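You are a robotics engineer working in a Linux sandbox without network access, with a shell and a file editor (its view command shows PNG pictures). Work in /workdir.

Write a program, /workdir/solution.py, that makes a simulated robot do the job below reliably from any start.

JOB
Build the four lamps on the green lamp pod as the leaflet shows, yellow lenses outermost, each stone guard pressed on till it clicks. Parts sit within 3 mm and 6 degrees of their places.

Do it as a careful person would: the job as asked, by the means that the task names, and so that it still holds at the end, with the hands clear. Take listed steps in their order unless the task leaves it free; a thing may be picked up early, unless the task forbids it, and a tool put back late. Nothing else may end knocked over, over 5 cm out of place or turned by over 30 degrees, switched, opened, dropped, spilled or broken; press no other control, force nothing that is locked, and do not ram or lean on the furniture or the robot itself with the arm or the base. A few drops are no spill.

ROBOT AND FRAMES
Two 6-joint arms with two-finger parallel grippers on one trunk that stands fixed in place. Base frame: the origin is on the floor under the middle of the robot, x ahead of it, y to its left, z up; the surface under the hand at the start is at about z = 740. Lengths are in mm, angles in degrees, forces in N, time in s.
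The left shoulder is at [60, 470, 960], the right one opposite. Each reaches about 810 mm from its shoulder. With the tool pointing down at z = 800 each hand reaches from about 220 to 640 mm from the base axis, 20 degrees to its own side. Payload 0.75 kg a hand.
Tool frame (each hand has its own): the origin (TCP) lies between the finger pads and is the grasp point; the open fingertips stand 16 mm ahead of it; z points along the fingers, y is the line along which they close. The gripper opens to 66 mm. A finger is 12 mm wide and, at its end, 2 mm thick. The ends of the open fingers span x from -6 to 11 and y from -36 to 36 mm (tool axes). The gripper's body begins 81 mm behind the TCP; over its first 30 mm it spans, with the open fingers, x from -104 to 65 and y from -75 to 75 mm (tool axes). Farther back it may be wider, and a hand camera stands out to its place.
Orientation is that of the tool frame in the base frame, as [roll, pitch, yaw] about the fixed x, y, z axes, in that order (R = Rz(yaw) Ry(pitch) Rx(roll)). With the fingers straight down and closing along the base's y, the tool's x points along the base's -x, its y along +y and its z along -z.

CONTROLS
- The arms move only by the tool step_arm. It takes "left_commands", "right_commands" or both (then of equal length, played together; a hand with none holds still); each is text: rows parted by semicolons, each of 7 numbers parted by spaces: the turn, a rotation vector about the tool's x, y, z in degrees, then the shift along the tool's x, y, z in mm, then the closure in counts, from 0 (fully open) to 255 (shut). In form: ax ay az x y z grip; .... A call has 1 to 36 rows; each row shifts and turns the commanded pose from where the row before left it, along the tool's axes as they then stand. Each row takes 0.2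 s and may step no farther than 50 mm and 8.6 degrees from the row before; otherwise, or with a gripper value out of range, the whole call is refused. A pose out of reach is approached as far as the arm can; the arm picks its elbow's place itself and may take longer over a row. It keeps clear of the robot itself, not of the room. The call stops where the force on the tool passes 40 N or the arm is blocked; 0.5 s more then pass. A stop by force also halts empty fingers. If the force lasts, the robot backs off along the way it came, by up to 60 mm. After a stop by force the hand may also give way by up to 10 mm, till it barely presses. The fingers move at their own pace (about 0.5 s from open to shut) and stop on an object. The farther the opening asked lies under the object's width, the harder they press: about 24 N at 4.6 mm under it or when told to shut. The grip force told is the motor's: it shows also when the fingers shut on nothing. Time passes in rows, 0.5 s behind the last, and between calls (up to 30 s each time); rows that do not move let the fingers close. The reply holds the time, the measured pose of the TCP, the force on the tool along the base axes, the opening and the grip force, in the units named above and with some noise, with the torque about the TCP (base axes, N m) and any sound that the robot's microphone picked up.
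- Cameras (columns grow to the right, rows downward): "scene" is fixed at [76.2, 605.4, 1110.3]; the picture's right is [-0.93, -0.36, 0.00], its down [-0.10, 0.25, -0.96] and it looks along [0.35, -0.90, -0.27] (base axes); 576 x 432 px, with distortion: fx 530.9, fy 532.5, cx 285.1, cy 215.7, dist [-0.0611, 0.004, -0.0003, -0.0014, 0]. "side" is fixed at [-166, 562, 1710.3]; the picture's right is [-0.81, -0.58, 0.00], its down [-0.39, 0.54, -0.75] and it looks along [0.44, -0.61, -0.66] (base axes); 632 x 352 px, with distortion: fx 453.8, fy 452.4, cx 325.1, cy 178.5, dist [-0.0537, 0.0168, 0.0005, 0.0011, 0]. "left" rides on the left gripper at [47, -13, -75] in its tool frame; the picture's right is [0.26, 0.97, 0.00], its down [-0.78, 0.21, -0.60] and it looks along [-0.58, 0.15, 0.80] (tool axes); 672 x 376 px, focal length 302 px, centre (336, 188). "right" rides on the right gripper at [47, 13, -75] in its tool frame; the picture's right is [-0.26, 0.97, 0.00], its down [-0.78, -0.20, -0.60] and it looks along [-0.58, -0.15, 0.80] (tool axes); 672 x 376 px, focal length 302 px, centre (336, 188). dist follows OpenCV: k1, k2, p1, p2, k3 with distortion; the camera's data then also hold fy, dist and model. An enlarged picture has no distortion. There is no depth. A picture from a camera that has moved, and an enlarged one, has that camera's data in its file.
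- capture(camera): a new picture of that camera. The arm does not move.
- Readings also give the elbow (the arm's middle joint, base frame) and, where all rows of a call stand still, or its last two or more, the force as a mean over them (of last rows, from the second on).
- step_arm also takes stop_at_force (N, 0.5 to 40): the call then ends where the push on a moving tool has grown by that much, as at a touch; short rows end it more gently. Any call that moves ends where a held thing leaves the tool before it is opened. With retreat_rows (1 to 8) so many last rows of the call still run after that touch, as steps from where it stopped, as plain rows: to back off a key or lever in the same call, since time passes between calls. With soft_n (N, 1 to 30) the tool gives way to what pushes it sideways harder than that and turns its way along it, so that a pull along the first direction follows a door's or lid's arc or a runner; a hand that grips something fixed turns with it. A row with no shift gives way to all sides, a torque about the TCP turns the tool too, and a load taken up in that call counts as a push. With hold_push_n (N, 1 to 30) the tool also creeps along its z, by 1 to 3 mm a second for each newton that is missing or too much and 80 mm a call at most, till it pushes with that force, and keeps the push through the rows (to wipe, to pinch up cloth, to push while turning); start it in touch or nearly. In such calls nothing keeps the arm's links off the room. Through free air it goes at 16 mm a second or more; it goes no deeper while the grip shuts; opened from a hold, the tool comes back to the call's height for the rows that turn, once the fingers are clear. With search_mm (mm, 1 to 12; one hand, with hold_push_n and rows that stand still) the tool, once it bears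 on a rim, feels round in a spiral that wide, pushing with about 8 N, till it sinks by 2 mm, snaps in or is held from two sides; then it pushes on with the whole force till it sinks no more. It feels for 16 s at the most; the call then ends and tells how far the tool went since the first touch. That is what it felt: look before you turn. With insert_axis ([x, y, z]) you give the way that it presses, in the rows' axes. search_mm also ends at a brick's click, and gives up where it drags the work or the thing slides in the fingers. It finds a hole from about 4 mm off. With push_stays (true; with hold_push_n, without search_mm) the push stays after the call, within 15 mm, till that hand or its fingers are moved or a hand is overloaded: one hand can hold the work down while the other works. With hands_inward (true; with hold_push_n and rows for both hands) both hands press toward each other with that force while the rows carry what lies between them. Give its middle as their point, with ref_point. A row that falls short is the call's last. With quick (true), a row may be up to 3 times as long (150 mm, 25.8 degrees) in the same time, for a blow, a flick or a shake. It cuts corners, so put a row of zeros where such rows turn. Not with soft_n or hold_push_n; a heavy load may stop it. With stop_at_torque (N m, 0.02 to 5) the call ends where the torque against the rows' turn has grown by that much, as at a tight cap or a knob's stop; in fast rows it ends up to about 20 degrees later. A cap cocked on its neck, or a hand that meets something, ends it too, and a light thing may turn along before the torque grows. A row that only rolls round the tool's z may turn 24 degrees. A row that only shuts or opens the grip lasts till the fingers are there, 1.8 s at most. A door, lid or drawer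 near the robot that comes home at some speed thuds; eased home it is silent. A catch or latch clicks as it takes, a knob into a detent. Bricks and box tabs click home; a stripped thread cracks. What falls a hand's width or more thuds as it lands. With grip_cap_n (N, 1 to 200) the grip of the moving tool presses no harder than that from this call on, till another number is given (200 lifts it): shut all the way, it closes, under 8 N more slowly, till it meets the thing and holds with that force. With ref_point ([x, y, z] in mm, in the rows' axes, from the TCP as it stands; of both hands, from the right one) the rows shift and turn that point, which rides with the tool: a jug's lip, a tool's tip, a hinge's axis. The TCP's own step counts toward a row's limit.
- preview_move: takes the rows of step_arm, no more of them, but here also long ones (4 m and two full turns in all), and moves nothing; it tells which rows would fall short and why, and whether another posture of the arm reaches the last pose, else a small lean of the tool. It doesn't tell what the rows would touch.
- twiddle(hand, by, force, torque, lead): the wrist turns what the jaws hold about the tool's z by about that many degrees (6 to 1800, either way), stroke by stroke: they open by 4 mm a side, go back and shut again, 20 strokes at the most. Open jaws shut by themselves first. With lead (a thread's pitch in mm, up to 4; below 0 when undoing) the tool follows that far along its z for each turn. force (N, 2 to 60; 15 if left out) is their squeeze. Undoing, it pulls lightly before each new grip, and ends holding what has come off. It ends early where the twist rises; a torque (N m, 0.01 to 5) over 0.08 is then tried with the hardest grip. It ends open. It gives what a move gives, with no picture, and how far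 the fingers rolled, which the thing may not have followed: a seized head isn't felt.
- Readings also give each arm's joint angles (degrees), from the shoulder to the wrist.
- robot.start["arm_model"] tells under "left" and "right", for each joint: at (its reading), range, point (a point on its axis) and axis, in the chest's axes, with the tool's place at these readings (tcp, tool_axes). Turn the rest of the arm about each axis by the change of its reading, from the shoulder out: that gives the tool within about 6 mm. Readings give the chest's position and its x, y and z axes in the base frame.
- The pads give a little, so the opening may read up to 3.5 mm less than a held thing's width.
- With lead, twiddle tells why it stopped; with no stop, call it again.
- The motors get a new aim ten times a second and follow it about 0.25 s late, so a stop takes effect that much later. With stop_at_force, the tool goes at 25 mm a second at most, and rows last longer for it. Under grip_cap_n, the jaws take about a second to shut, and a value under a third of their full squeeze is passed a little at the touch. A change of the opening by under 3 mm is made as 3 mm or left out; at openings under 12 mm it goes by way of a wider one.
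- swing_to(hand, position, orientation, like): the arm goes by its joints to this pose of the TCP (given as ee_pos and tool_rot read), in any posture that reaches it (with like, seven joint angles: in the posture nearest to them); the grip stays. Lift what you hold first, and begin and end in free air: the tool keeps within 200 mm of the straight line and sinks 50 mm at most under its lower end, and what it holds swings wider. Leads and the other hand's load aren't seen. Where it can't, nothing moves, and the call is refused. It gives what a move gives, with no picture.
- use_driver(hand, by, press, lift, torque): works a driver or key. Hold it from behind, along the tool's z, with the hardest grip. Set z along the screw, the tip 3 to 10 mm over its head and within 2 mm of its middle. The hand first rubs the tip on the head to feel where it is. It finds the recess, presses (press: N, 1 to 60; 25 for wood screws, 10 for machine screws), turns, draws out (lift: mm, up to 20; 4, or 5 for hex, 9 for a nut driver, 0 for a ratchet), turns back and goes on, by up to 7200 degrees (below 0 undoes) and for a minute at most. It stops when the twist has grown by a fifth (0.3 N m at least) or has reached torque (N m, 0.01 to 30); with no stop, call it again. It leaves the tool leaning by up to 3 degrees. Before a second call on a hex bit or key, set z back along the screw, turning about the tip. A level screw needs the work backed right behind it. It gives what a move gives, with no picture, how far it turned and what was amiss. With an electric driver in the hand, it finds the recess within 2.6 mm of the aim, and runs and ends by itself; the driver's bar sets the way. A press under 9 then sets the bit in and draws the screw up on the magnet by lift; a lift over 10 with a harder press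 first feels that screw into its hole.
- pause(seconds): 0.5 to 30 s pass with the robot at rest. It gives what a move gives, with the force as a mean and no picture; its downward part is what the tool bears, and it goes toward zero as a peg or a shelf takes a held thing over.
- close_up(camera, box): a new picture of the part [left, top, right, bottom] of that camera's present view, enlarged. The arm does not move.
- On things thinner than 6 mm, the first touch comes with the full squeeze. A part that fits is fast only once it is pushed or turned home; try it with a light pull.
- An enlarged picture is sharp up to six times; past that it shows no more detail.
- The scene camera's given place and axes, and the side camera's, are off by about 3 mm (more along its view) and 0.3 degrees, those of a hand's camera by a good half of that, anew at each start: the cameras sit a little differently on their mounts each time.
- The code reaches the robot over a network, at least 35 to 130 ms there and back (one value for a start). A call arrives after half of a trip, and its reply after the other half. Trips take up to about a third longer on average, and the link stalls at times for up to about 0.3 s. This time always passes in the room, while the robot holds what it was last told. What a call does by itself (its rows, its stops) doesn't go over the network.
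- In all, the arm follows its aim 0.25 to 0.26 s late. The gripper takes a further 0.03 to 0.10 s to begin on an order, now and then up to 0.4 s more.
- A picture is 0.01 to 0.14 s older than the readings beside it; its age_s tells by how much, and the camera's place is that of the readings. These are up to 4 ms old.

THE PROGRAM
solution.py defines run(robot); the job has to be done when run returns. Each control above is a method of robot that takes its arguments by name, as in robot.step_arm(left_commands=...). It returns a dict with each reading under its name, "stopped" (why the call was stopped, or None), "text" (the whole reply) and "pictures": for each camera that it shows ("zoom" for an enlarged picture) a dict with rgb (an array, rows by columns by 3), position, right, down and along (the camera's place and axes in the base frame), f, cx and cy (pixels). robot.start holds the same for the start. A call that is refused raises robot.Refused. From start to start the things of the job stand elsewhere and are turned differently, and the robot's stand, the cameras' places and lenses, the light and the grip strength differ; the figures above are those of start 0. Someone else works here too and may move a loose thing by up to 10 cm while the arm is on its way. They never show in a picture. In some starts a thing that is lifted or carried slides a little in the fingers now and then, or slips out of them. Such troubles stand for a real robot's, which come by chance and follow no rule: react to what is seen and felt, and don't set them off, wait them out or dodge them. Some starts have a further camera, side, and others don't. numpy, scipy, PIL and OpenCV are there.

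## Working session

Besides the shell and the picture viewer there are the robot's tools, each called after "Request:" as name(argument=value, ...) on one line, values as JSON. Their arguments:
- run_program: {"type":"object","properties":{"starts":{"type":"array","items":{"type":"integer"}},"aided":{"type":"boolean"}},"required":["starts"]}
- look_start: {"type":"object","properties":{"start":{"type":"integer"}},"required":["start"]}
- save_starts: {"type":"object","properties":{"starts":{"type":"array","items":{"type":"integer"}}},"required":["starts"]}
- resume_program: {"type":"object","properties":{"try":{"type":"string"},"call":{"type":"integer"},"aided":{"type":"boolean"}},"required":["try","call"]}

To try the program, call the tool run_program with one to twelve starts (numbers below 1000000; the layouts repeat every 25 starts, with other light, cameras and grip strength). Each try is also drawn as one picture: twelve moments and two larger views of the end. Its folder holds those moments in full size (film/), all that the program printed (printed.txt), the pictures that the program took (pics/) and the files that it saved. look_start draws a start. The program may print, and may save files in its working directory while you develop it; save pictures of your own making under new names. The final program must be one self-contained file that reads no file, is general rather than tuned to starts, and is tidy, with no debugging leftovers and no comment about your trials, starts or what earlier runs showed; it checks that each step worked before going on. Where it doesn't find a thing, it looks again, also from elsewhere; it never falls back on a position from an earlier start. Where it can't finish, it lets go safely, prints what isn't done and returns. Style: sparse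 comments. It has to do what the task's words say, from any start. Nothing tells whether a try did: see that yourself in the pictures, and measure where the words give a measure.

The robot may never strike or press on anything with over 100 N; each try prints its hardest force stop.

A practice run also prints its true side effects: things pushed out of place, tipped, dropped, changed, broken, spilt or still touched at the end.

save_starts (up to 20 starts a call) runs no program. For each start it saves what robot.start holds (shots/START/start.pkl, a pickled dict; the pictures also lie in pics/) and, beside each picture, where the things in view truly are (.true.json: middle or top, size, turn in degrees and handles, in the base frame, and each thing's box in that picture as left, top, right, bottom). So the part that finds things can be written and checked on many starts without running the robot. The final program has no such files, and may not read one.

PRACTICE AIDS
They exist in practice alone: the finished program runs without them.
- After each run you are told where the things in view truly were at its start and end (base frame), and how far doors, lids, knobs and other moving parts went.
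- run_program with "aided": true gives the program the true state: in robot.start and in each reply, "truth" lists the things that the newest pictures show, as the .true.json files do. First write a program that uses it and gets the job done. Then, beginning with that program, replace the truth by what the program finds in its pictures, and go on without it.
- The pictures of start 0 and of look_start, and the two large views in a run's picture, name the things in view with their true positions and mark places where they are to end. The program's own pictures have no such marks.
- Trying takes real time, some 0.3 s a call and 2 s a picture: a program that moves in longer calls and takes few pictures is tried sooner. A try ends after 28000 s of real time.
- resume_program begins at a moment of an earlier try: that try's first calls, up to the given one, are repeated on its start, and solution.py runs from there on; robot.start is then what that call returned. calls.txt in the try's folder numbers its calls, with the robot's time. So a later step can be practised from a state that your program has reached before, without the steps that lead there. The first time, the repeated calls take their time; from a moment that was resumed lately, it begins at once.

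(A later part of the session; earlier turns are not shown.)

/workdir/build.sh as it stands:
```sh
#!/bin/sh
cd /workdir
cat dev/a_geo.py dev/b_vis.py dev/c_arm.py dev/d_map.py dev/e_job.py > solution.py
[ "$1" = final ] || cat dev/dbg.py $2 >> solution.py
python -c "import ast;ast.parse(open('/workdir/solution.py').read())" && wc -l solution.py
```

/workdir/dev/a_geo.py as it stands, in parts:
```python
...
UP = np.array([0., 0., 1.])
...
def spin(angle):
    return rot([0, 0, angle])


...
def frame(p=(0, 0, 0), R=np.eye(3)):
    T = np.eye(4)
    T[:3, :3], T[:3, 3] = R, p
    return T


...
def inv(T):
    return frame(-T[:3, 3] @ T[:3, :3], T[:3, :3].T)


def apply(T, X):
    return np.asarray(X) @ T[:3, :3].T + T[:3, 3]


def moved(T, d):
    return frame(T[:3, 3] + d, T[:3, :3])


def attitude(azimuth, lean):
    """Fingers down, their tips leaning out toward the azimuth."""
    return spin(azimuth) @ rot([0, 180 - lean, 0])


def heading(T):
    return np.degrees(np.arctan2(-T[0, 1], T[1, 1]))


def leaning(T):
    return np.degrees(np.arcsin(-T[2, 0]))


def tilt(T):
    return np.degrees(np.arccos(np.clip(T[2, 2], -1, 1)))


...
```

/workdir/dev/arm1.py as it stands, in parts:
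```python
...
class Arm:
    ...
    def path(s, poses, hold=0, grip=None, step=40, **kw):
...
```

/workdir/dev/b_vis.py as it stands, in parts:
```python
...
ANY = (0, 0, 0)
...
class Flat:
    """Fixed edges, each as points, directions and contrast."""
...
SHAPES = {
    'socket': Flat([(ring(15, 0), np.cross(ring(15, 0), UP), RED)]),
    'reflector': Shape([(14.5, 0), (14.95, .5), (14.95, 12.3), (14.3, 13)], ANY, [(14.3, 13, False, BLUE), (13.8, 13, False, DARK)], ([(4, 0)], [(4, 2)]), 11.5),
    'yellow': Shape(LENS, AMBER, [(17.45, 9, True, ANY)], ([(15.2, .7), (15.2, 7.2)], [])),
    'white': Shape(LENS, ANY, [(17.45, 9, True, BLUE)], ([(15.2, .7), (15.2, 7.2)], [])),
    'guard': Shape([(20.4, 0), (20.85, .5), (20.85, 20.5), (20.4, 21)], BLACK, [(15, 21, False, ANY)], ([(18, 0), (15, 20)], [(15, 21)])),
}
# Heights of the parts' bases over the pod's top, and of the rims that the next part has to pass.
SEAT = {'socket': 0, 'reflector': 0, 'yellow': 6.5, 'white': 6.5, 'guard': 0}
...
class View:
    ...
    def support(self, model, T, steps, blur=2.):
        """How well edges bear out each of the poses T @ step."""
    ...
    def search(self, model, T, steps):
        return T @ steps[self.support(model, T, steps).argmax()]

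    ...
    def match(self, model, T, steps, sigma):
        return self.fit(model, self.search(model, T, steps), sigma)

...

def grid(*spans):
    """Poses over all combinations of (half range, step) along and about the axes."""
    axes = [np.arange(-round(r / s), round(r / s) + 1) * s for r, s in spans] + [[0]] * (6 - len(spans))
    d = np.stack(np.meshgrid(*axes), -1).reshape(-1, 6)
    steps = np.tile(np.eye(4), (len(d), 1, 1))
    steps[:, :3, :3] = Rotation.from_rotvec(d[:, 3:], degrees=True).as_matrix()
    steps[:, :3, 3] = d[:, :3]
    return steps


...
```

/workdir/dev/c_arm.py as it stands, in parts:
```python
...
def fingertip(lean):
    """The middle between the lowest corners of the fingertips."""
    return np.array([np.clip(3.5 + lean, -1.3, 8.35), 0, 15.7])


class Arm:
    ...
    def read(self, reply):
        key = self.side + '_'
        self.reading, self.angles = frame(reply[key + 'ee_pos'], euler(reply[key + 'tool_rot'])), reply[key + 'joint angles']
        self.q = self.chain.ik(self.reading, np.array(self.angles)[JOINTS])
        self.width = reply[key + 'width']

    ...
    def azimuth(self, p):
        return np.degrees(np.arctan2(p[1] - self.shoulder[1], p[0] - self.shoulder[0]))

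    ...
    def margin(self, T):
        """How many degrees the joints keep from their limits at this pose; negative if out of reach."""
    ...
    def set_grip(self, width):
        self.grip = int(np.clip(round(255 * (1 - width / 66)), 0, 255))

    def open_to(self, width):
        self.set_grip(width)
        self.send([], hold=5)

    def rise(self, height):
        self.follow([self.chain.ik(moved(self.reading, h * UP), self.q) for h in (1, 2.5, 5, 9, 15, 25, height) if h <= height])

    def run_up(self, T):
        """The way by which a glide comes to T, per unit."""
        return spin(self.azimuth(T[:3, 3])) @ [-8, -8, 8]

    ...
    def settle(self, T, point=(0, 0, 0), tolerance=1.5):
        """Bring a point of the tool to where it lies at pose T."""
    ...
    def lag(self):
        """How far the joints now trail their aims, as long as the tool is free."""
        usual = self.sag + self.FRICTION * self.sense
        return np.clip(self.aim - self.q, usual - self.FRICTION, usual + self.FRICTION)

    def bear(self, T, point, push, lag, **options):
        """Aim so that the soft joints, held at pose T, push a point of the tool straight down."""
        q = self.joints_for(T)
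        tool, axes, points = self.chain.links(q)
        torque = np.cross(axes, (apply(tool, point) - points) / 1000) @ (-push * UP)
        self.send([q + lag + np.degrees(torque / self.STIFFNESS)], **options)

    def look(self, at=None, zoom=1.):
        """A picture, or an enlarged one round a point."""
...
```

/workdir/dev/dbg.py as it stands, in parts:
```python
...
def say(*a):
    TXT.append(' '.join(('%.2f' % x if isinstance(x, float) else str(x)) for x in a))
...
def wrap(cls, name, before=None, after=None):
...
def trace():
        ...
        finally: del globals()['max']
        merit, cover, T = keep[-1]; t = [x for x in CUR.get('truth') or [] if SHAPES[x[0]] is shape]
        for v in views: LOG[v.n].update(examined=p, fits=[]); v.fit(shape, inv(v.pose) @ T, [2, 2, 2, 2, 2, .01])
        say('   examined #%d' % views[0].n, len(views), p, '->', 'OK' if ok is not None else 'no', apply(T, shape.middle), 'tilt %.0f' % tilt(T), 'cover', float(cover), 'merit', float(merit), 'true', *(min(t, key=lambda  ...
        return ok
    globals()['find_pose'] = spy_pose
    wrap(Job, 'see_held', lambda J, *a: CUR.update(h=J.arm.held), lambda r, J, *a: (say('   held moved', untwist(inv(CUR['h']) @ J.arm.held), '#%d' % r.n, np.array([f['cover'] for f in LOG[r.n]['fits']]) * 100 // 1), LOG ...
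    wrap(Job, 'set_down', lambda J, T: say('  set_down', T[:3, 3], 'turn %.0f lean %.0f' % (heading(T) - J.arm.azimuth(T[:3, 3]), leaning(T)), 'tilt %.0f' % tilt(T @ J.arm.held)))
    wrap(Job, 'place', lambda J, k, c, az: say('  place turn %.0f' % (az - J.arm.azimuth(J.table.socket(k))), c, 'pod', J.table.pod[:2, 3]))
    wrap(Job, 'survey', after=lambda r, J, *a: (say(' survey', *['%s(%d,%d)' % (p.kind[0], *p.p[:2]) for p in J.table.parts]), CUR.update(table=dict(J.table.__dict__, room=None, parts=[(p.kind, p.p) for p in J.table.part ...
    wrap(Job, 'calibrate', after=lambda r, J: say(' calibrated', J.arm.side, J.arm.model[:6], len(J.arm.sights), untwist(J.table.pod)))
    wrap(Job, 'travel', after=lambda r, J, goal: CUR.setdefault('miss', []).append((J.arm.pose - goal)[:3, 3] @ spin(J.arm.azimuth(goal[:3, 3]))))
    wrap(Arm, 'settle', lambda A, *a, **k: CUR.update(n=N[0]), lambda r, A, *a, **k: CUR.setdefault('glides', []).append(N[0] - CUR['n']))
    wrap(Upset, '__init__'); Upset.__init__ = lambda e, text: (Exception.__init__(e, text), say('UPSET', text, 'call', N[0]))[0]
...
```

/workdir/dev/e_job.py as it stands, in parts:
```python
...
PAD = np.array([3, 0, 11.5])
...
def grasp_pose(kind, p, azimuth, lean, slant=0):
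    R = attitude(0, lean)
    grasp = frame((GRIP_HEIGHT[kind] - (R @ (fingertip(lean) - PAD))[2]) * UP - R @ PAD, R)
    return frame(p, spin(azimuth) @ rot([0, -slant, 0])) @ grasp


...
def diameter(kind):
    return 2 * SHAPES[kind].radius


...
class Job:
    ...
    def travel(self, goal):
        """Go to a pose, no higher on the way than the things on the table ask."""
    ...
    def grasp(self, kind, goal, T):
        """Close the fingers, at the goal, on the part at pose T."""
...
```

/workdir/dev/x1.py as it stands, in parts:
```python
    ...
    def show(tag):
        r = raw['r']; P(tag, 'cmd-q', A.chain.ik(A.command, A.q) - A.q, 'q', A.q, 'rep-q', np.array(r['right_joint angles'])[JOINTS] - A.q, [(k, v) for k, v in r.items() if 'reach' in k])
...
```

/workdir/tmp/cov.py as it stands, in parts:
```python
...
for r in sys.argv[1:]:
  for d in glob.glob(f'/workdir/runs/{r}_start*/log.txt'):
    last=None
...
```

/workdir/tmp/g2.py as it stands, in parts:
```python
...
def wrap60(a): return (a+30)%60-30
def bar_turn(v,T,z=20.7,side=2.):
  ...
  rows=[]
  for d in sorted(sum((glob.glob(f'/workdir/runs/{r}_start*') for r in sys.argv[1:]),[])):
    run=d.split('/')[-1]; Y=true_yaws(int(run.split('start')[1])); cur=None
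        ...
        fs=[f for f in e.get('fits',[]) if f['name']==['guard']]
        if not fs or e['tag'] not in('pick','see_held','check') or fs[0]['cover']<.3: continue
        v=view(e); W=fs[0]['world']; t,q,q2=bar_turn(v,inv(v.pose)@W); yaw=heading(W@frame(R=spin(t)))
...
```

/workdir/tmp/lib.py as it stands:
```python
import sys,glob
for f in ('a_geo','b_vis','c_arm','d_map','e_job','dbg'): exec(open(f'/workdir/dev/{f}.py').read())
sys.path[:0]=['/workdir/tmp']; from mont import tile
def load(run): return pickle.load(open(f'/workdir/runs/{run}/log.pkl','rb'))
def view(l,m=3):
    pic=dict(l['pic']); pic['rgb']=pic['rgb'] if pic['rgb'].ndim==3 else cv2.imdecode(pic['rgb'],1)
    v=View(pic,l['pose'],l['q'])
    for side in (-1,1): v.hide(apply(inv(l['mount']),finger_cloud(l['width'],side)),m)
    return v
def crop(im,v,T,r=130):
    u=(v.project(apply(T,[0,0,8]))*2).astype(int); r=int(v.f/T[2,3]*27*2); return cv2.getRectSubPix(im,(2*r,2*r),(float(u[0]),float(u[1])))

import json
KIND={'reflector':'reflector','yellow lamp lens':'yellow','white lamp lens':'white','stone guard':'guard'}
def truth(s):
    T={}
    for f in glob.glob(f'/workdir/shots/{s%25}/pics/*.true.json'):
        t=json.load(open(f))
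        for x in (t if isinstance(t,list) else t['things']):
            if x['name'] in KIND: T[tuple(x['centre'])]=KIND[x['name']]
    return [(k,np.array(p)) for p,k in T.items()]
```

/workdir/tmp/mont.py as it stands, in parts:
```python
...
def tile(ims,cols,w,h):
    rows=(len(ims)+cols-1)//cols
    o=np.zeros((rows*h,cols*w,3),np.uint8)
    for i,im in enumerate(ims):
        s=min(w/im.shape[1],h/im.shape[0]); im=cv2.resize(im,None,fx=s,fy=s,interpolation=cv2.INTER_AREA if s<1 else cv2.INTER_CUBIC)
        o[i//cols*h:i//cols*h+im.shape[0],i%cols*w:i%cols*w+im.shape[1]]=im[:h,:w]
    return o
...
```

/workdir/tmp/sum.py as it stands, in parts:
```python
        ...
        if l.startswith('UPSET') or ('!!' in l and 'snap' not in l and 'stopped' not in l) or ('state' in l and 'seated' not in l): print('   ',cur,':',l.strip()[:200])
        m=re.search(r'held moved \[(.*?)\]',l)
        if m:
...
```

```bash
cd /workdir && cat > tmp/g3.py <<'E'
from g2 import *
import re
for d in sorted(sum((glob.glob(f'/workdir/runs/{r}_start*') for r in sys.argv[1:]),[])):
    run=d.split('/')[-1]; T=open(d+'/log.txt').read().split('\n')
    for i,e in enumerate(load(run)):
        fs=[f for f in e.get('fits',[]) if f['name']==['guard']]
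        if not fs or e['tag'] not in('see_held','check') or fs[0]['cover']<.3: continue
        v=view(e); W=fs[0]['world']; t,q,q2=bar_turn(v,inv(v.pose)@W); yaw=heading(W@frame(R=spin(t)))
        if e['tag']=='see_held': yh=yaw; lean=leaning(e['pose']@inv(e['mount'])); continue
        n=[j for j,l in enumerate(T) if l.startswith('   #%d check'%i)][0]
        place=[l for l in T[:n] if 'place turn' in l][-1]; c=np.array([float(x) for x in re.search(r'\[(.*?)\]',place).group(1).split()])
        Z=spin(np.degrees(np.arctan2(c[1]+470,c[0]-60)))
        print(run[-2:],'lean %2.0f rot %5.1f yaw %5.1f'%(lean,wrap60(yaw-yh),wrap60(yaw)),re.sub(' +',' ',T[n-1].strip())[6:],'SNAP'*any('snap' in l for l in T[n-4:n]),'now',((W[:3,3]-c)@Z)[:2])
E
cd tmp && python g3.py 032
```

```text
45 lean 19 rot   2.4 yaw  17.6 [3.6 0.1 2.2] [ 2.1 -0.3 6. ] 40.30 0  now [2.5 1.1]
45 lean 11 rot  -0.7 yaw   8.2 [3.5 0.1 1.2] [-8.5 -0.9 5.1] 40.30 1  now [2.4 1.3]
45 lean 11 rot   6.5 yaw  26.5 [3. 0.2 2.4] [ 2.4 -1.9 6.8] 39.90 2  now [1.9 1. ]
45 lean 11 rot  -3.5 yaw -12.5 [2.8 0.4 2.2] [-0. -0.8 6.8] 40.30 3  now [2.1 1. ]
51 lean 11 rot   1.1 yaw -11.9 [3.1 0.2 1.7] [-2.4 -0. 7. ] 40.50 0  now [2.8 0.8]
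51 lean 11 rot  -3.0 yaw -17.6 [ 2.9 -0. 2. ] [-4.4 -0.4 8.5] 40.00 1  now [ 0.8 -0.9]
51 lean 11 rot  -6.4 yaw -10.9 [1.5 0.6 1.8] [-6.5 -1.4 8.7] 40.50 2  now [1.2 1.1]
51 lean 12 rot  17.4 yaw  11.6 [ 3.6 -0. 1.8] [-5.6 -1.2 10.1] 40.00 3  now [1.5 1.6]
52 lean 11 rot  -1.2 yaw  17.3 [3. 0.7 2.6] [-0.5 -0.9 7. ] 40.70 0  now [3.  0.9]
52 lean 12 rot  18.8 yaw   1.2 [2.5 0. 2.2] [-5.1 -1.5 7.2] 40.10 1  now [3.1 1.7]
52 lean 11 rot  -1.7 yaw   2.3 [2.3 0.2 1.4] [-6.3 -0.8 7.8] 40.30 2  now [2.4 0.8]
52 lean 12 rot   1.4 yaw   0.9 [3.3 0.3 1.5] [-7.2 -0.4 9.2] 40.30 3  now [3.3 0.2]
53 lean 19 rot   1.2 yaw  16.5 [2.7 0.8 1.2] [-11. -0.7 6.9] 40.30 0  now [1.  1.2]
53 lean 11 rot   0.9 yaw -19.6 [2.4 0.4 1.6] [-1.7 -0.5 7.5] 40.00 1  now [2.  0.8]
53 lean 11 rot  -1.1 yaw -26.0 [3.4 0.3 2.2] [-1.6 -1. 7. ] 40.30 2  now [2.7 0.4]
53 lean 16 rot   2.6 yaw -23.5 [2.8 0.4 2.2] [-5.5 0.1 7.8] 40.00 3  now [2.6 0.8]
54 lean 11 rot  13.0 yaw  16.4 [2.6 0.8 1.4] [-10. -1. 7.] 40.30 0  now [1.4 0.4]
54 lean 11 rot   5.5 yaw -24.9 [3.4 0.6 1.8] [-0.5 -1.2 8.8] 40.30 1  now [2.4 0. ]
54 lean 12 rot   2.4 yaw -15.7 [2.3 0.5 1.9] [-6.2 0.1 7.6] 40.30 2  now [ 2.5 -0.2]
54 lean  7 rot   7.0 yaw -14.3 [2.5 0.8 1.7] [-8.1 -1. 6.8] 40.30 3  now [1.6 0.3]
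55 lean 19 rot  -1.4 yaw -27.5 [-0.3 0.5 1.5] [-13.9 -0.8 7.6] 40.60 0  now [-1.7  0.7]
55 lean 11 rot  -6.1 yaw -20.0 [2.3 0.5 4.9] [-0.5 -0.4 4.1] 40.00 1  now [0.1 0.3]
55 lean 11 rot   1.4 yaw -18.4 [2. 0.3 2.6] [-5.4 -0.8 6.8] 39.70 2  now [1.5 0.8]
55 lean 20 rot   3.9 yaw   8.2 [2.6 0.2 2. ] [-9.6 -0.1 9.2] 40.00 3  now [2.1 0.4]
62 lean 39 rot   1.2 yaw -28.4 [2.3 0.5 2.9] [ 0.6 -0.7 7.2] 40.50 0  now [ 2.2 -0. ]
62 lean 31 rot   3.0 yaw -19.4 [2.6 1. 2.6] [-9.9 -0. 8.8] 40.10 1  now [2.9 0.9]
62 lean 23 rot  -1.7 yaw  10.3 [0.7 0.3 1.7] [-14.1 -0.5 7.8] 40.50 2  now [-0.6  0.3]
62 lean 20 rot  -4.1 yaw  14.7 [2. 0.5 2.2] [-6. -0.2 6.7] 40.10 3  now [1.4 0.8]
70 lean 19 rot  -0.4 yaw  14.4 [1.8 0.2 1.1] [-11.4 -1.1 8.4] 40.30 0  now [0.4 0.8]
70 lean 11 rot  -2.7 yaw   6.6 [2.9 0.9 1.8] [-10.9 0.3 6.5] 40.60 1  now [2.3 1.5]
70 lean 12 rot  -1.6 yaw  17.3 [-0.3 0.1 1.4] [-12.6 -0.8 9.6] 40.00 2  now [-1.2  0.6]
70 lean 11 rot  -6.2 yaw -14.9 [3.9 0.7 1.9] [-4.7 -0.7 8.8] 40.30 3  now [3.1 1.4]
```

```bash
cd /workdir && cp -r dev old/dev_032 && cat > tmp/g4.py <<'E'
from g2 import *
BARS = Flat([(np.c_[np.arange(4, 13.1), np.full(10, .75 * side), np.full(10, 20.7)] @ spin(a), np.tile([1, 0, 0], (10, 1)) @ spin(a), ANY)
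             for a in range(0, 360, 60) for side in (-1, 1)])
R=[]
for d in sorted(glob.glob('/workdir/runs/032_start*')):
    run=d.split('/')[-1]
    for i,e in enumerate(load(run)):
        fs=[f for f in e.get('fits',[]) if f['name']==['guard']]
        if not fs or e['tag'] not in('pick','see_held','check') or fs[0]['cover']<.3: continue
        v=view(e); W=fs[0]['world']; T=inv(v.pose)@W; t,q,q2=bar_turn(v,T)
        t0=time.time(); s=np.array([v.support(BARS,T@frame(R=spin(a)),grid((.5,.25),(.5,.25)),1.).max() for a in range(60)]); j=s.argmax()
        R.append([('pick','see_held','check').index(e['tag']),wrap60(j-t),s[j]-np.median(s),np.roll(s,-j)[12:-12].max()-np.median(s),time.time()-t0])
R=np.array(R); np.set_printoptions(precision=2)
for k in range(3): A=R[R[:,0]==k,1:]; print(k,A.mean(0),A.std(0),A.min(0),A.max(0))
E
cd tmp && python g4.py; cd ..; for s in 45 70 62 52 51 53 54 55; do grep -A1 "heard" runs/032_start$s/log.txt | grep press.*\] | grep -v heard | awk -F'[][]' '{split($4,a," "); printf "%s ", a[3]}'; echo; done
```

```text
0 [0.19 0.37 0.05 0.03] [0.66 0.04 0.01 0.  ] [-1.58  0.28  0.03  0.03] [1.31 0.44 0.07 0.03]
1 [0.03 0.36 0.04 0.03] [0.68 0.03 0.01 0.  ] [-2.02  0.31  0.02  0.03] [1.1  0.44 0.07 0.03]
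2 [0.17 0.36 0.05 0.03] [0.47 0.03 0.01 0.  ] [-0.92  0.27  0.03  0.03] [1.36 0.41 0.07 0.03]
20.1 20.8 15.3 17.7 
19.8 21.4 18.9 21.5 
21.1 20.8 20.5 16.8 
22.7 20.2 17.1 21. 
20.7 24.1 18.2 22.6 
15.3 19.9 19.3 19.9 
21.7 17.7 22. 17.1 
14.5 18. 19. 14.9 
```

```bash
cd /workdir && python - <<'E'
p='dev/b_vis.py'; s=open(p).read()
s=s.replace("""# Heights of the parts' bases over""","""BARS = Flat([(np.linspace([4, y, 20.7], [13, y, 20.7], 10) @ spin(a), np.tile([1, 0, 0], (10, 1)) @ spin(a), ANY)
             for a in range(0, 360, 60) for y in (-.75, .75)])
# Heights of the parts' bases over""")
s=s.replace("""

def grid(*spans):""","""
    def bar_heading(self, T):
        \"\"\"Which way one of the three bars of a guard at pose T runs, or None if they do not show.\"\"\"
        poses = [T @ frame(R=spin(turn)) for turn in range(60)]
        scores = np.array([self.support(BARS, pose, grid((.5, .25), (.5, .25)), 1.).max() for pose in poses])
        return heading(self.pose @ poses[scores.argmax()]) if scores.max() > np.median(scores) + .15 else None


def grid(*spans):""")
open(p,'w').write(s)
E
cat > dev/x5.py <<'E'

def w60(a): return (a + 30) % 60 - 30
def bars_now(J, p, T=None):
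    arm = J.arm; view = arm.look(p + 12 * UP, 1.8)
    fit = view.match(SHAPES['guard'], inv(view.pose) @ (frame(p) if T is None else T), grid((8, .6), (8, .6), (3, 1.5)), [3, 3, 2, 3, 3, .01])
    h = view.bar_heading(fit.local)
    return (np.nan if h is None else h), fit
def probe(J, tag):
    if CUR.get('guard') is None: return
    arm = J.arm
    h, fit = bars_now(J, (arm.pose @ arm.held)[:3, 3] if arm.kind else CUR['centre'] + 2 * UP, arm.pose @ arm.held if arm.kind else None)
    if np.isnan(CUR['guard']): CUR['guard'] = h; CUR['hand'] = heading(arm.pose)
    say('   PROBE', tag, 'rot %.1f hand %.1f tilt %.1f' % (w60(h - CUR['guard']), heading(arm.pose) - CUR['hand'], tilt(fit.world)), (fit.p - CUR['centre']) @ spin(arm.azimuth(fit.p)))
def release(J, wider):
    arm = J.arm
    J.last_seen[arm.kind] = (arm.pose @ arm.held)[:3, 3]
    probe(J, 'lowered')
    arm.open_to(diameter(arm.kind) + wider); arm.kind = arm.held = None
    probe(J, 'opened ')
    arm.rise(45)
    probe(J, 'risen  '); CUR['guard'] = None
Job.release = release
def held_probe(r, J):
    if J.arm.kind == 'guard': CUR['guard'] = np.nan; probe(J, 'hover  ')
wrap(Job, 'see_held', after=held_probe)
wrap(Job, 'lower', lambda J, *a: probe(J, 'hooked '))
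def tip_turn(J, p, angle, push):
    arm, top = J.arm, p + 21 * UP
    az = arm.azimuth(top)
    def pose(lean, turn): return frame(top - attitude(az + turn, lean) @ fingertip(lean), attitude(az + turn, lean))
    lean = max(range(4, 49, 2), key=lambda lean: min(arm.margin(pose(lean, angle / 2)), arm.margin(pose(lean, -angle / 2)), 12) - lean / 20)
    T, tip = pose(lean, -angle / 2), fingertip(lean)
    arm.set_grip(34); J.travel(moved(T, 1.5 * arm.run_up(T) + 20 * UP)); arm.settle(moved(T, 6 * UP), tip)
    h0, f0 = bars_now(J, p); lag = arm.lag()
    arm.bear(T, tip, push, lag, step=5, hold=2); h1, f1 = bars_now(J, p); a1 = heading(arm.pose); F1 = arm.force[2]
    arm.bear(pose(lean, angle / 2), tip, push, lag, step=5, hold=2); h2, f2 = bars_now(J, p); a2 = heading(arm.pose); F2 = arm.force[2]
    arm.bear(arm.pose, tip, 0, lag, step=12, hold=1); arm.rise(30); h3, f3 = bars_now(J, p)
    say('   TIP push %d lean %d ask %d hand %.1f: touch %.1f turn %.1f lift %.1f  F %.1f %.1f' % (push, lean, angle, a2 - a1, w60(h1 - h0), w60(h2 - h1), w60(h3 - h2), F1, F2), f3.p - f0.p)
    return f3.p
def grip_turn(J, p, angle):
    arm = J.arm; az = arm.azimuth(p)
    def pose(lean, turn): return grasp_pose('guard', p + 3 * UP, az + turn, lean)
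    lean = max(range(4, 49, 2), key=lambda lean: min(arm.margin(pose(lean, angle / 2)), arm.margin(pose(lean, -angle / 2)), 12) - lean / 20)
    T = pose(lean, -angle / 2); arm.set_grip(49); J.travel(moved(T, 1.5 * arm.run_up(T) + 25 * UP))
    h0, f0 = bars_now(J, p)
    J.grasp('guard', T, frame(p, spin(az - angle / 2))); h1, f1 = bars_now(J, p); a1 = heading(arm.pose)
    T = arm.pose; arm.bear(frame(p, spin(angle)) @ frame(-p) @ T, PAD, 0, arm.lag(), step=5, hold=2); h2, f2 = bars_now(J, p); a2 = heading(arm.pose)
    J.release(8); h3, f3 = bars_now(J, p)
    say('   GRIP lean %d ask %d hand %.1f: touch %.1f turn %.1f lift %.1f' % (lean, angle, a2 - a1, w60(h1 - h0), w60(h2 - h1), w60(h3 - h2)), f3.p - f0.p)
    return f3.p
def trials(J, top, width, pushes):
    if len(pushes) < 5: return
    p = top - 19 * UP
    for angle, push in ((20, 4), (-20, 4), (8, 7), (-8, 7)): p = tip_turn(J, p, angle, push)
    for angle in (15, -15): p = grip_turn(J, p, angle)
    top[:2] = p[:2]
wrap(Job, 'press', trials)
E
./build.sh x dev/x5.py
```

```text
1655 solution.py
```

Request:
run_program(starts=[51,62], aided=true)

```text
start 51: the program ran to its end; ended at 993 s after 646 calls; force stops 0; side effects: none; picture: runs/033_start51/film.png
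truly, at the start (base frame, mm): reflector middle [457.0, 48.0, 746.0], turned 140.0 degrees; yellow lamp lens middle [240.0, 20.0, 746.0], turned 155.0 degrees; reflector middle [413.0, -17.0, 746.0], turned 20.0 degrees; white lamp lens middle [354.0, -473.0, 746.0], turned 163.0 degrees; reflector middle [344.0, 1.0, 746.0], turned -83.0 degrees; white lamp lens middle [214.0, -244.0, 746.0], turned 48.0 degrees; reflector middle [260.0, 93.0, 746.0], turned -140.0 degrees; yellow lamp lens middle [256.0, -72.0, 746.0], turned -59.0 degrees; stone guard middle [487.0, -457.0, 750.0], turned -55.0 degrees; stone guard middle [380.0, -85.0, 750.0], turned 14.0 degrees; stone guard middle [279.0, -269.0, 750.0], turned -177.0 degrees; stone guard middle [316.0, -188.0, 750.0], turned 173.0 degrees; red terminal middle [367.0, 145.0, 767.0], turned -90.0 degrees; black terminal middle [413.0, 145.0, 767.0], turned -90.0 degrees; cell link middle [459.0, 145.0, 766.0], turned -90.0 degrees; terminal board middle [412.0, 145.0, 746.0], turned -90.0 degrees
truly, at the end (base frame, mm): reflector middle [467.0, -213.0, 766.0], turned 119.0 degrees; yellow lamp lens middle [468.0, -213.0, 772.0], turned 152.0 degrees; reflector middle [464.0, -106.0, 766.0], turned 20.0 degrees; white lamp lens middle [464.0, -106.0, 772.0], turned -149.0 degrees; reflector middle [463.0, -52.0, 766.0], turned -98.0 degrees; white lamp lens middle [466.0, -160.0, 772.0], turned 56.0 degrees; reflector middle [466.0, -160.0, 766.0], turned 154.0 degrees; yellow lamp lens middle [463.0, -52.0, 772.0], turned -80.0 degrees; stone guard middle [463.0, -52.0, 771.0], turned -11.0 degrees; stone guard middle [468.0, -213.0, 771.0], turned -18.0 degrees; stone guard middle [466.0, -159.0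, 771.0], turned 168.0 degrees; stone guard middle [464.0, -105.0, 771.0], turned 163.0 degrees; green cell middle [355.0, 453.0, 759.0], turned -90.0 degrees; green cell middle [355.0, 407.0, 759.0], turned -90.0 degrees; green cell middle [355.0, 361.0, 759.0], turned -90.0 degrees; cell strap middle [275.0, 340.0, 749.0], turned -90.0 degrees
Upset: the reflector is not where it was
All four lamps are built, and each stone guard has clicked.

start 62: the program ran to its end; ended at 1180 s after 733 calls; force stops 0; side effects: none; picture: runs/033_start62/film.png
truly, at the start (base frame, mm): reflector middle [434.0, 77.0, 746.0], turned -42.0 degrees; yellow lamp lens middle [650.0, -336.0, 746.0], turned -93.0 degrees; reflector middle [468.0, -116.0, 746.0], turned 29.0 degrees; white lamp lens middle [577.0, -239.0, 746.0], turned -38.0 degrees; reflector middle [473.0, -249.0, 746.0], turned 37.0 degrees; white lamp lens middle [467.0, -59.0, 746.0], turned -4.0 degrees; reflector middle [520.0, -178.0, 746.0], turned 51.0 degrees; yellow lamp lens middle [604.0, 41.0, 746.0], turned 4.0 degrees; stone guard middle [583.0, -87.0, 750.0], turned 153.0 degrees; stone guard middle [397.0, -221.0, 750.0], turned -100.0 degrees; stone guard middle [469.0, -365.0, 750.0], turned -58.0 degrees; stone guard middle [561.0, -351.0, 750.0], turned 143.0 degrees; red terminal middle [567.0, 145.0, 767.0], turned -90.0 degrees; green cell middle [555.0, 227.0, 759.0], turned -90.0 degrees; black terminal middle [613.0, 145.0, 767.0], turned -90.0 degrees; terminal board middle [612.0, 145.0, 746.0], turned -90.0 degrees
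truly, at the end (base frame, mm): reflector middle [669.0, -107.0, 766.0], turned -82.0 degrees; yellow lamp lens middle [666.0, -53.0, 772.0], turned -59.0 degrees; reflector middle [672.0, -161.0, 766.0], turned 12.0 degrees; white lamp lens middle [672.0, -161.0, 772.0], turned -39.0 degrees; reflector middle [675.0, -215.0, 766.0], turned 31.0 degrees; white lamp lens middle [669.0, -107.0, 772.0], turned -18.0 degrees; reflector middle [666.0, -53.0, 766.0], turned -7.0 degrees; yellow lamp lens middle [675.0, -215.0, 772.0], turned -64.0 degrees; stone guard middle [666.0, -53.0, 771.0], turned 150.0 degrees; stone guard middle [675.0, -215.0, 771.0], turned -88.0 degrees; stone guard middle [672.0, -161.0, 771.0], turned -50.0 degrees; stone guard middle [669.0, -107.0, 771.0], turned 167.0 degrees; cell strap middle [475.0, 340.0, 749.0], turned -90.0 degrees; green cell middle [555.0, 453.0, 759.0], turned -90.0 degrees; green cell middle [555.0, 407.0, 759.0], turned -90.0 degrees; cell link middle [557.0, 535.0, 766.0], turned -90.0 degrees
All four lamps are built, and each stone guard has clicked.
```

```bash
cd /workdir && for s in 51 62; do grep -E "PROBE|TIP|GRIP|UPSET the" runs/033_start$s/log.txt | grep -v hover | sed 's/  */ /g'; done
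```

```text
UPSET there is no place to look from call 13
UPSET the reflector is not where it was call 55
 PROBE hooked rot -0.1 hand -0.0 tilt 6.2 [-0.2 1. 13.5]
 PROBE lowered rot 0.2 hand 0.2 tilt 6.1 [1.5 0.8 2.1]
 PROBE opened rot 3.0 hand 0.3 tilt 0.6 [0.8 0.4 1.1]
 PROBE risen rot 3.0 hand 0.4 tilt 0.6 [0.7 0.8 0.9]
 TIP push 4 lean 4 ask 20 hand 19.8: touch 0.0 turn 18.0 lift 1.0 F 4.0 5.2 [-0.6 0.7 0.1]
 TIP push 4 lean 4 ask -20 hand -19.7: touch -0.0 turn -20.0 lift -1.0 F 5.4 5.2 [ 0.2 0.2 -0.2]
 TIP push 7 lean 4 ask 8 hand 7.5: touch -1.0 turn 8.0 lift -1.0 F 11.4 10.3 [ 0.2 0.2 -0.2]
 TIP push 7 lean 4 ask -8 hand -8.1: touch 0.0 turn -8.0 lift 0.0 F 8.8 9.0 [ 0.9 1.3 -0.4]
 GRIP lean 4 ask 15 hand 15.0: touch 2.0 turn 15.0 lift -0.0 [-1.9 1.5 -0.1]
 GRIP lean 4 ask -15 hand -15.1: touch 0.0 turn -15.0 lift -0.0 [-0.7 0.5 -0.2]
 PROBE hooked rot -0.1 hand -0.1 tilt 6.1 [ 0.5 1. 14.2]
 PROBE lowered rot -0.1 hand -0.1 tilt 4.6 [2.5 1.2 2. ]
 PROBE opened rot -0.3 hand -0.2 tilt 0.7 [2. 1. 1.2]
 PROBE risen rot -0.3 hand -0.3 tilt 0.5 [2.2 1.1 1. ]
 TIP push 4 lean 4 ask 20 hand 19.9: touch 0.0 turn 20.0 lift -1.0 F 5.1 5.6 [0. 0.7 0. ]
 TIP push 4 lean 4 ask -20 hand -20.1: touch 0.0 turn -20.0 lift -0.0 F 6.7 8.0 [ 0.4 0.5 -0. ]
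 TIP push 7 lean 4 ask 8 hand 7.6: touch 0.0 turn 8.0 lift -2.0 F 11.1 9.6 [-0.2 0.2 0.2]
 TIP push 7 lean 4 ask -8 hand -7.6: touch -1.0 turn -7.0 lift -1.0 F 9.8 9.5 [ 0.5 1.1 -0.4]
 GRIP lean 4 ask 15 hand 14.8: touch 1.0 turn 15.0 lift -0.0 [-2. 1.6 -0. ]
 GRIP lean 4 ask -15 hand -14.9: touch -1.0 turn -14.0 lift -1.0 [-1.7 0.7 -0.1]
 PROBE hooked rot -1.1 hand -0.1 tilt 5.3 [-0.9 0.7 12.6]
 PROBE lowered rot -1.2 hand -0.1 tilt 4.2 [1.9 1.1 1.8]
 PROBE opened rot -3.0 hand -0.0 tilt 0.7 [1.2 1.2 1.2]
 PROBE risen rot -3.0 hand -0.2 tilt 0.7 [0.9 1.8 1.1]
 TIP push 4 lean 4 ask 20 hand 20.1: touch -1.0 turn 20.0 lift -0.0 F 3.9 5.1 [ 0.2 0.3 -0.1]
 TIP push 4 lean 4 ask -20 hand -19.9: touch -5.0 turn -20.0 lift 0.0 F 6.2 6.2 [-0.6 -0. -0.3]
 TIP push 7 lean 4 ask 8 hand 7.9: touch 0.0 turn 8.0 lift 0.0 F 8.9 10.6 [0.2 0.8 0.3]
 TIP push 7 lean 4 ask -8 hand -7.9: touch -2.0 turn -8.0 lift -0.0 F 9.6 9.3 [ 0.1 0.3 -0. ]
 GRIP lean 4 ask 15 hand 14.8: touch 1.0 turn 15.0 lift 1.0 [-0.8 1.5 0.2]
 GRIP lean 4 ask -15 hand -14.7: touch -1.0 turn -14.0 lift -0.0 [-0.3 0.4 0. ]
 PROBE hooked rot -0.0 hand 0.1 tilt 6.9 [ 0.6 1.1 14.4]
 PROBE lowered rot 0.0 hand -0.0 tilt 3.5 [2.1 0.5 1.5]
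 PROBE opened rot -3.2 hand 0.1 tilt 0.7 [1.6 0.9 1.3]
 PROBE risen rot -3.2 hand -0.1 tilt 0.5 [1.6 1.1 0.9]
 TIP push 4 lean 4 ask 20 hand 19.8: touch -0.0 turn 13.0 lift -3.0 F 6.6 4.9 [ 0.1 0.4 -0.5]
 TIP push 4 lean 4 ask -20 hand -19.9: touch 0.0 turn -20.0 lift -0.0 F 7.7 6.7 [-0.2 0.1 -0.1]
 TIP push 7 lean 4 ask 8 hand 8.0: touch 0.0 turn 8.0 lift -2.0 F 11.1 10.1 [ 0.2 0.2 -0. ]
 TIP push 7 lean 4 ask -8 hand -7.7: touch -1.0 turn -7.0 lift -0.0 F 10.4 8.8 [-0.2 -0.2 0. ]
 GRIP lean 4 ask 15 hand 14.9: touch 2.0 turn 15.0 lift 0.0 [-0.9 0.7 -0.1]
 GRIP lean 4 ask -15 hand -14.8: touch 0.0 turn -15.0 lift -0.0 [-0.2 0.5 -0. ]
UPSET there is no place to look from call 220
 PROBE hooked rot 1.0 hand 0.1 tilt 6.0 [ 0.9 -0.5 12.3]
 PROBE lowered rot 1.2 hand 0.2 tilt 5.5 [3.6 0.5 2.4]
 PROBE opened rot 1.7 hand 0.1 tilt 0.4 [2.7 0.2 1.7]
 PROBE risen rot 1.7 hand 0.2 tilt 0.4 [2.6 0.3 2.4]
 TIP push 4 lean 48 ask 20 hand 20.8: touch 0.0 turn -0.0 lift -3.0 F 7.1 5.9 [-0.1 1.1 -0.4]
 TIP push 4 lean 48 ask -20 hand -20.1: touch -0.0 turn nan lift nan F 8.3 5.2 [-0.2 -0.7 -0.3]
 TIP push 7 lean 48 ask 8 hand 9.1: touch -0.0 turn -2.1 lift 2.1 F 10.6 9.8 [-0.1 1.1 -0. ]
 TIP push 7 lean 48 ask -8 hand -7.5: touch -1.0 turn nan lift nan F 10.1 8.2 [ 0.5 -0.9 -0.1]
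 GRIP lean 48 ask 15 hand 14.7: touch -1.0 turn 15.0 lift 12.0 [-1.6 4.2 -0.1]
 GRIP lean 48 ask -15 hand -14.6: touch 1.0 turn -15.0 lift -0.0 [-0.2 -0. -0.1]
 PROBE hooked rot -1.1 hand -0.0 tilt 6.2 [ 0.2 -0.2 13. ]
 PROBE lowered rot -1.2 hand -0.2 tilt 6.3 [1.9 1.1 2.7]
 PROBE opened rot -0.9 hand -0.2 tilt 0.3 [2. 1.1 1.5]
 PROBE risen rot 0.1 hand -0.1 tilt 0.2 [2.1 1.2 1. ]
 TIP push 4 lean 42 ask 20 hand 20.0: touch -1.0 turn 13.0 lift -0.0 F 7.5 5.4 [0.1 1.1 0.4]
 TIP push 4 lean 42 ask -20 hand -20.0: touch -0.0 turn -18.0 lift 2.0 F 8.1 5.4 [ 0.7 0.3 -0.3]
 TIP push 7 lean 42 ask 8 hand 8.1: touch 0.0 turn 8.0 lift 0.0 F 11.3 9.8 [ 0.4 0.6 -0.2]
 TIP push 7 lean 42 ask -8 hand -8.2: touch -0.0 turn -8.0 lift 1.0 F 12.0 11.0 [1. 0.4 0.2]
 GRIP lean 42 ask 15 hand 15.2: touch 0.0 turn 15.0 lift 9.0 [-1.2 5. 0.7]
 GRIP lean 42 ask -15 hand -14.9: touch 0.0 turn -15.0 lift 1.0 [-0.2 0.3 1.3]
 PROBE hooked rot 0.2 hand 0.3 tilt 7.7 [ 7.8 0.7 36.9]
 PROBE hooked rot 0.0 hand 0.1 tilt 7.0 [-0.5 -0.6 12.9]
 PROBE lowered rot -0.7 hand 0.1 tilt 4.8 [ 1.2 -0.1 2.4]
 PROBE opened rot -2.1 hand 0.1 tilt 0.4 [ 1.2 -0.2 1.3]
 PROBE risen rot -2.1 hand 0.6 tilt 0.4 [ 1.3 -0.1 1.8]
 TIP push 4 lean 36 ask 20 hand 19.8: touch 1.0 turn 18.0 lift 0.0 F 5.4 5.2 [-0.9 0.2 0.2]
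 TIP push 4 lean 36 ask -20 hand -20.1: touch -0.0 turn -18.0 lift 0.0 F 6.2 5.6 [-0.1 0.3 -0.4]
 TIP push 7 lean 36 ask 8 hand 7.9: touch -1.0 turn 8.0 lift -0.0 F 10.0 10.0 [ 0.4 0.3 -0.1]
 TIP push 7 lean 36 ask -8 hand -8.1: touch 0.0 turn -7.0 lift -3.0 F 10.2 10.9 [ 0.4 0.3 -0.2]
 GRIP lean 36 ask 15 hand 14.9: touch -0.0 turn 15.0 lift -1.0 [-0.3 2.5 -0.1]
 GRIP lean 38 ask -15 hand -14.9: touch -1.0 turn -15.0 lift 0.0 [ 0.9 -0.1 0. ]
 PROBE hooked rot 0.1 hand 0.1 tilt 6.2 [ 1.2 0.5 12. ]
 PROBE lowered rot 1.1 hand 0.1 tilt 5.2 [1.8 0.5 1.7]
 PROBE opened rot 1.4 hand 0.1 tilt 0.4 [0.9 0.7 1.2]
 PROBE risen rot 1.4 hand 0.1 tilt 0.2 [1.2 0.7 1. ]
 TIP push 4 lean 28 ask 20 hand 19.8: touch -0.0 turn 19.0 lift -0.0 F 6.2 6.1 [ 0.4 0.4 -0.4]
 TIP push 4 lean 28 ask -20 hand -20.0: touch 0.0 turn -18.0 lift 0.0 F 6.7 6.5 [ 0.3 -0.3 0.1]
 TIP push 7 lean 28 ask 8 hand 8.2: touch -0.0 turn 8.0 lift -0.0 F 11.6 9.4 [ 1.5 0.7 -0.5]
 TIP push 7 lean 28 ask -8 hand -7.9: touch -1.0 turn -8.0 lift -3.0 F 10.0 11.5 [ 0.8 0.3 -0.1]
 GRIP lean 30 ask 15 hand 14.7: touch 0.0 turn 15.0 lift -1.0 [0.9 2.1 0.1]
 GRIP lean 30 ask -15 hand -14.6: touch 1.0 turn -15.0 lift 0.0 [ 0.1 -1.2 0.5]
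```

```bash
cd /workdir && cat > tmp/g5.py <<'E'
import sys; sys.path.insert(0,'/workdir/tmp')
from lib import *
L=load('033_start62'); T=open('/workdir/runs/033_start62/log.txt').read().split('\n')
n=[j for j,l in enumerate(T) if 'TIP' in l][0]
print('\n'.join(l[:150] for l in T[n-22:n+18]))
import re
ids=[int(re.search(r'#(\d+)',l).group(1)) for l in T[n-16:n+16] if re.search(r'#(\d+) press',l)]
ims=[cv2.resize(cv2.imdecode(L[i]['pic']['rgb'],1)[:,:,::-1],(480,270)) for i in ids[:9]]
while len(ims)%3: ims.append(0*ims[0])
cv2.imwrite('/workdir/tmp/a.png',np.vstack([np.hstack(ims[i:i+3]) for i in range(0,len(ims),3)]))
E
python tmp/g5.py
```

```text
       place [-6.5 -0.6 22.2] [-12.5  -1.2   3. ] 40.50 0
       place [-3.8 -0.4 16.8] [-17.4  -0.5   2.6] 40.50 0
       place [ 1.  -0.1 12.7] [-19.9  -0.7   3.1] 40.50 0
   #65 place guard [664.8 -72.5 771.1] tilt 6.0 cov 0.96 0.87
   PROBE hooked  rot 1.0 hand 0.1 tilt 6.0 [ 0.9 -0.5 12.3]
       lower [0.4 0.5 8.9] [-16.6  -1.    3.7] 40.50 0
       lower [0.6 0.9 4.9] [-17.4  -1.6   2.6] 40.50 0
       lower [1.7 0.6 3.6] [-18.1  -0.6   4.1] 40.50 0
       lower [3.5 0.7 2.9] [ 7.8 -0.1  6.7] 40.50 0
       lower [3.5 0.7 2.8] [-0.8 -0.9  7.9] 40.50 0
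   #66 release guard [666.5 -70.2 761.2] tilt 5.5 cov 0.69 0.87
   PROBE lowered rot 1.2 hand 0.2 tilt 5.5 [3.6 0.5 2.4]
   #67 release guard [665.9 -71.  760.5] tilt 0.4 cov 0.73 0.98
   PROBE opened  rot 1.7 hand 0.1 tilt 0.4 [2.7 0.2 1.7]
   #68 release guard [665.8 -70.9 761.2] tilt 0.4 cov 0.72 0.82
   PROBE risen   rot 1.7 hand 0.2 tilt 0.4 [2.6 0.3 2.4]
   #69 check guard [666. -71. 760.] tilt 0.2 cov 0.70 1.00
   #69 check guard [665.8 -71.1 760.1] tilt 0.4 cov 0.68 1.00
   #70 put_on_next guard [666.4 -71.7 760.6] tilt 0.3 cov 0.68 1.00
   #71 put_on_next guard [666.4 -71.3 760.4] tilt 0.4 cov 0.70 0.96
   #72 put_on_next guard [666.4 -70.1 762. ] tilt 4.8 cov 0.58 0.80
   #73 put_on_next guard [666.3 -70.5 760.2] tilt 0.5 cov 0.76 0.90
   TIP push 4 lean 48 ask 20 hand 20.8: touch 0.0 turn -0.0 lift -3.0  F 7.1 5.9 [-0.1  1.1 -0.4]
   #74 put_on_next guard [666.7 -70.2 760.5] tilt 0.4 cov 0.70 0.99
   #75 put_on_next guard [666.9 -70.2 760.3] tilt 0.4 cov 0.70 0.96
   #76 put_on_next guard [666.6 -71.7 762.9] tilt 3.2 cov 0.24 0.82
   #77 put_on_next guard [666.5 -70.9 760.2] tilt 0.4 cov 0.82 0.82
   TIP push 4 lean 48 ask -20 hand -20.1: touch -0.0 turn nan lift nan  F 8.3 5.2 [-0.2 -0.7 -0.3]
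   #78 put_on_next guard [666.5 -70.7 760.3] tilt 0.3 cov 0.69 1.00
   #79 put_on_next guard [666.6 -70.8 760.2] tilt 0.4 cov 0.70 0.95
   #80 put_on_next guard [666.9 -69.6 760.3] tilt 3.7 cov 0.66 0.82
   #81 put_on_next guard [666.5 -69.6 760.3] tilt 0.4 cov 0.76 0.88
   TIP push 7 lean 48 ask 8 hand 9.1: touch -0.0 turn -2.1 lift 2.1  F 10.6 9.8 [-0.1  1.1 -0. ]
   #82 put_on_next guard [666.4 -69.5 760.3] tilt 0.4 cov 0.73 1.00
   #83 put_on_next guard [666.7 -69.7 760. ] tilt 0.4 cov 0.69 0.95
   #84 put_on_next guard [667.8 -71.2 762.5] tilt 2.2 cov 0.26 0.84
   #85 put_on_next guard [666.8 -70.4 760.1] tilt 0.3 cov 0.87 0.78
   TIP push 7 lean 48 ask -8 hand -7.5: touch -1.0 turn nan lift nan  F 10.1 8.2 [ 0.5 -0.9 -0.1]
   #86 put_on_next guard [667.1 -70.3 760.1] tilt 0.3 cov 0.82 0.80
   grasp at [661.  -73.3 787.8] turn -8 lean 48Traceback (most recent call last):
  File "/workdir/tmp/g5.py", line 10, in <module>
    cv2.imwrite('/workdir/tmp/a.png',np.vstack([np.hstack(ims[i:i+3]) for i in range(0,len(ims),3)]))
                                     ~~~~~~~~~^^^^^^^^^^^^^^^^^^^^^^^^^^^^^^^^^^^^^^^^^^^^^^^^^^^^^^
    return _nx.concatenate(arrs, 0, dtype=dtype, casting=casting)
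           ~~~~~~~~~~~~~~~^^^^^^^^^^^^^^^^^^^^^^^^^^^^^^^^^^^^^^^
ValueError: need at least one array to concatenate
```

```bash
cd /workdir && python - <<'E'
import sys; sys.path.insert(0,'/workdir/tmp')
from lib import *
L=load('033_start62')
ims=[cv2.resize(cv2.imdecode(L[i]['pic']['rgb'],1)[:,:,::-1],(440,246)) for i in (70,71,72,74,75,76,78,79,80)]
cv2.imwrite('/workdir/tmp/a.png',np.vstack([np.hstack(ims[i:i+3]) for i in range(0,len(ims),3)]))
for i in (70,71,72,74,75,76,78,79,80):
    T=L[i]['pose']@inv(L[i]['mount']); print(i,apply(T,fingertip(48)),L[i]['q'],'%.1f %.1f'%(heading(T),leaning(T)))
E
```

```text
70 [666.  -71.6 788.8] [ 36.   62.1  49.3 -25.3  23.4  32. ] 23.4 47.9
71 [664.8 -70.6 782.3] [ 36.3  62.9  48.8 -26.7  23.6  33.2] 23.4 47.7
72 [660.1 -67.2 777.9] [ 31.1  63.2  48.7  22.8  24.1 -30.1] 44.2 46.8
74 [667.  -71.6 786.4] [ 30.7  62.7  48.4  21.8  23.8 -29.7] 43.6 47.7
75 [664.8 -68.7 782.3] [ 30.7  63.2  48.3  24.2  23.7 -31.1] 43.7 47.9
76 [663.7 -68.2 778.7] [ 36.3  63.3  48.6 -25.5  23.   32.5] 23.6 47.6
78 [666.2 -71.3 785.7] [ 34.4  61.8  50.6 -11.8  20.1  14.3] 29.5 48.1
79 [665.7 -71.5 782. ] [ 34.4  62.4  49.8 -11.9  21.1  15.1] 29.0 47.3
80 [660.9 -67.1 777.9] [ 32.6  62.7  49.6  10.4  21.6 -13.3] 38.0 46.8
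```

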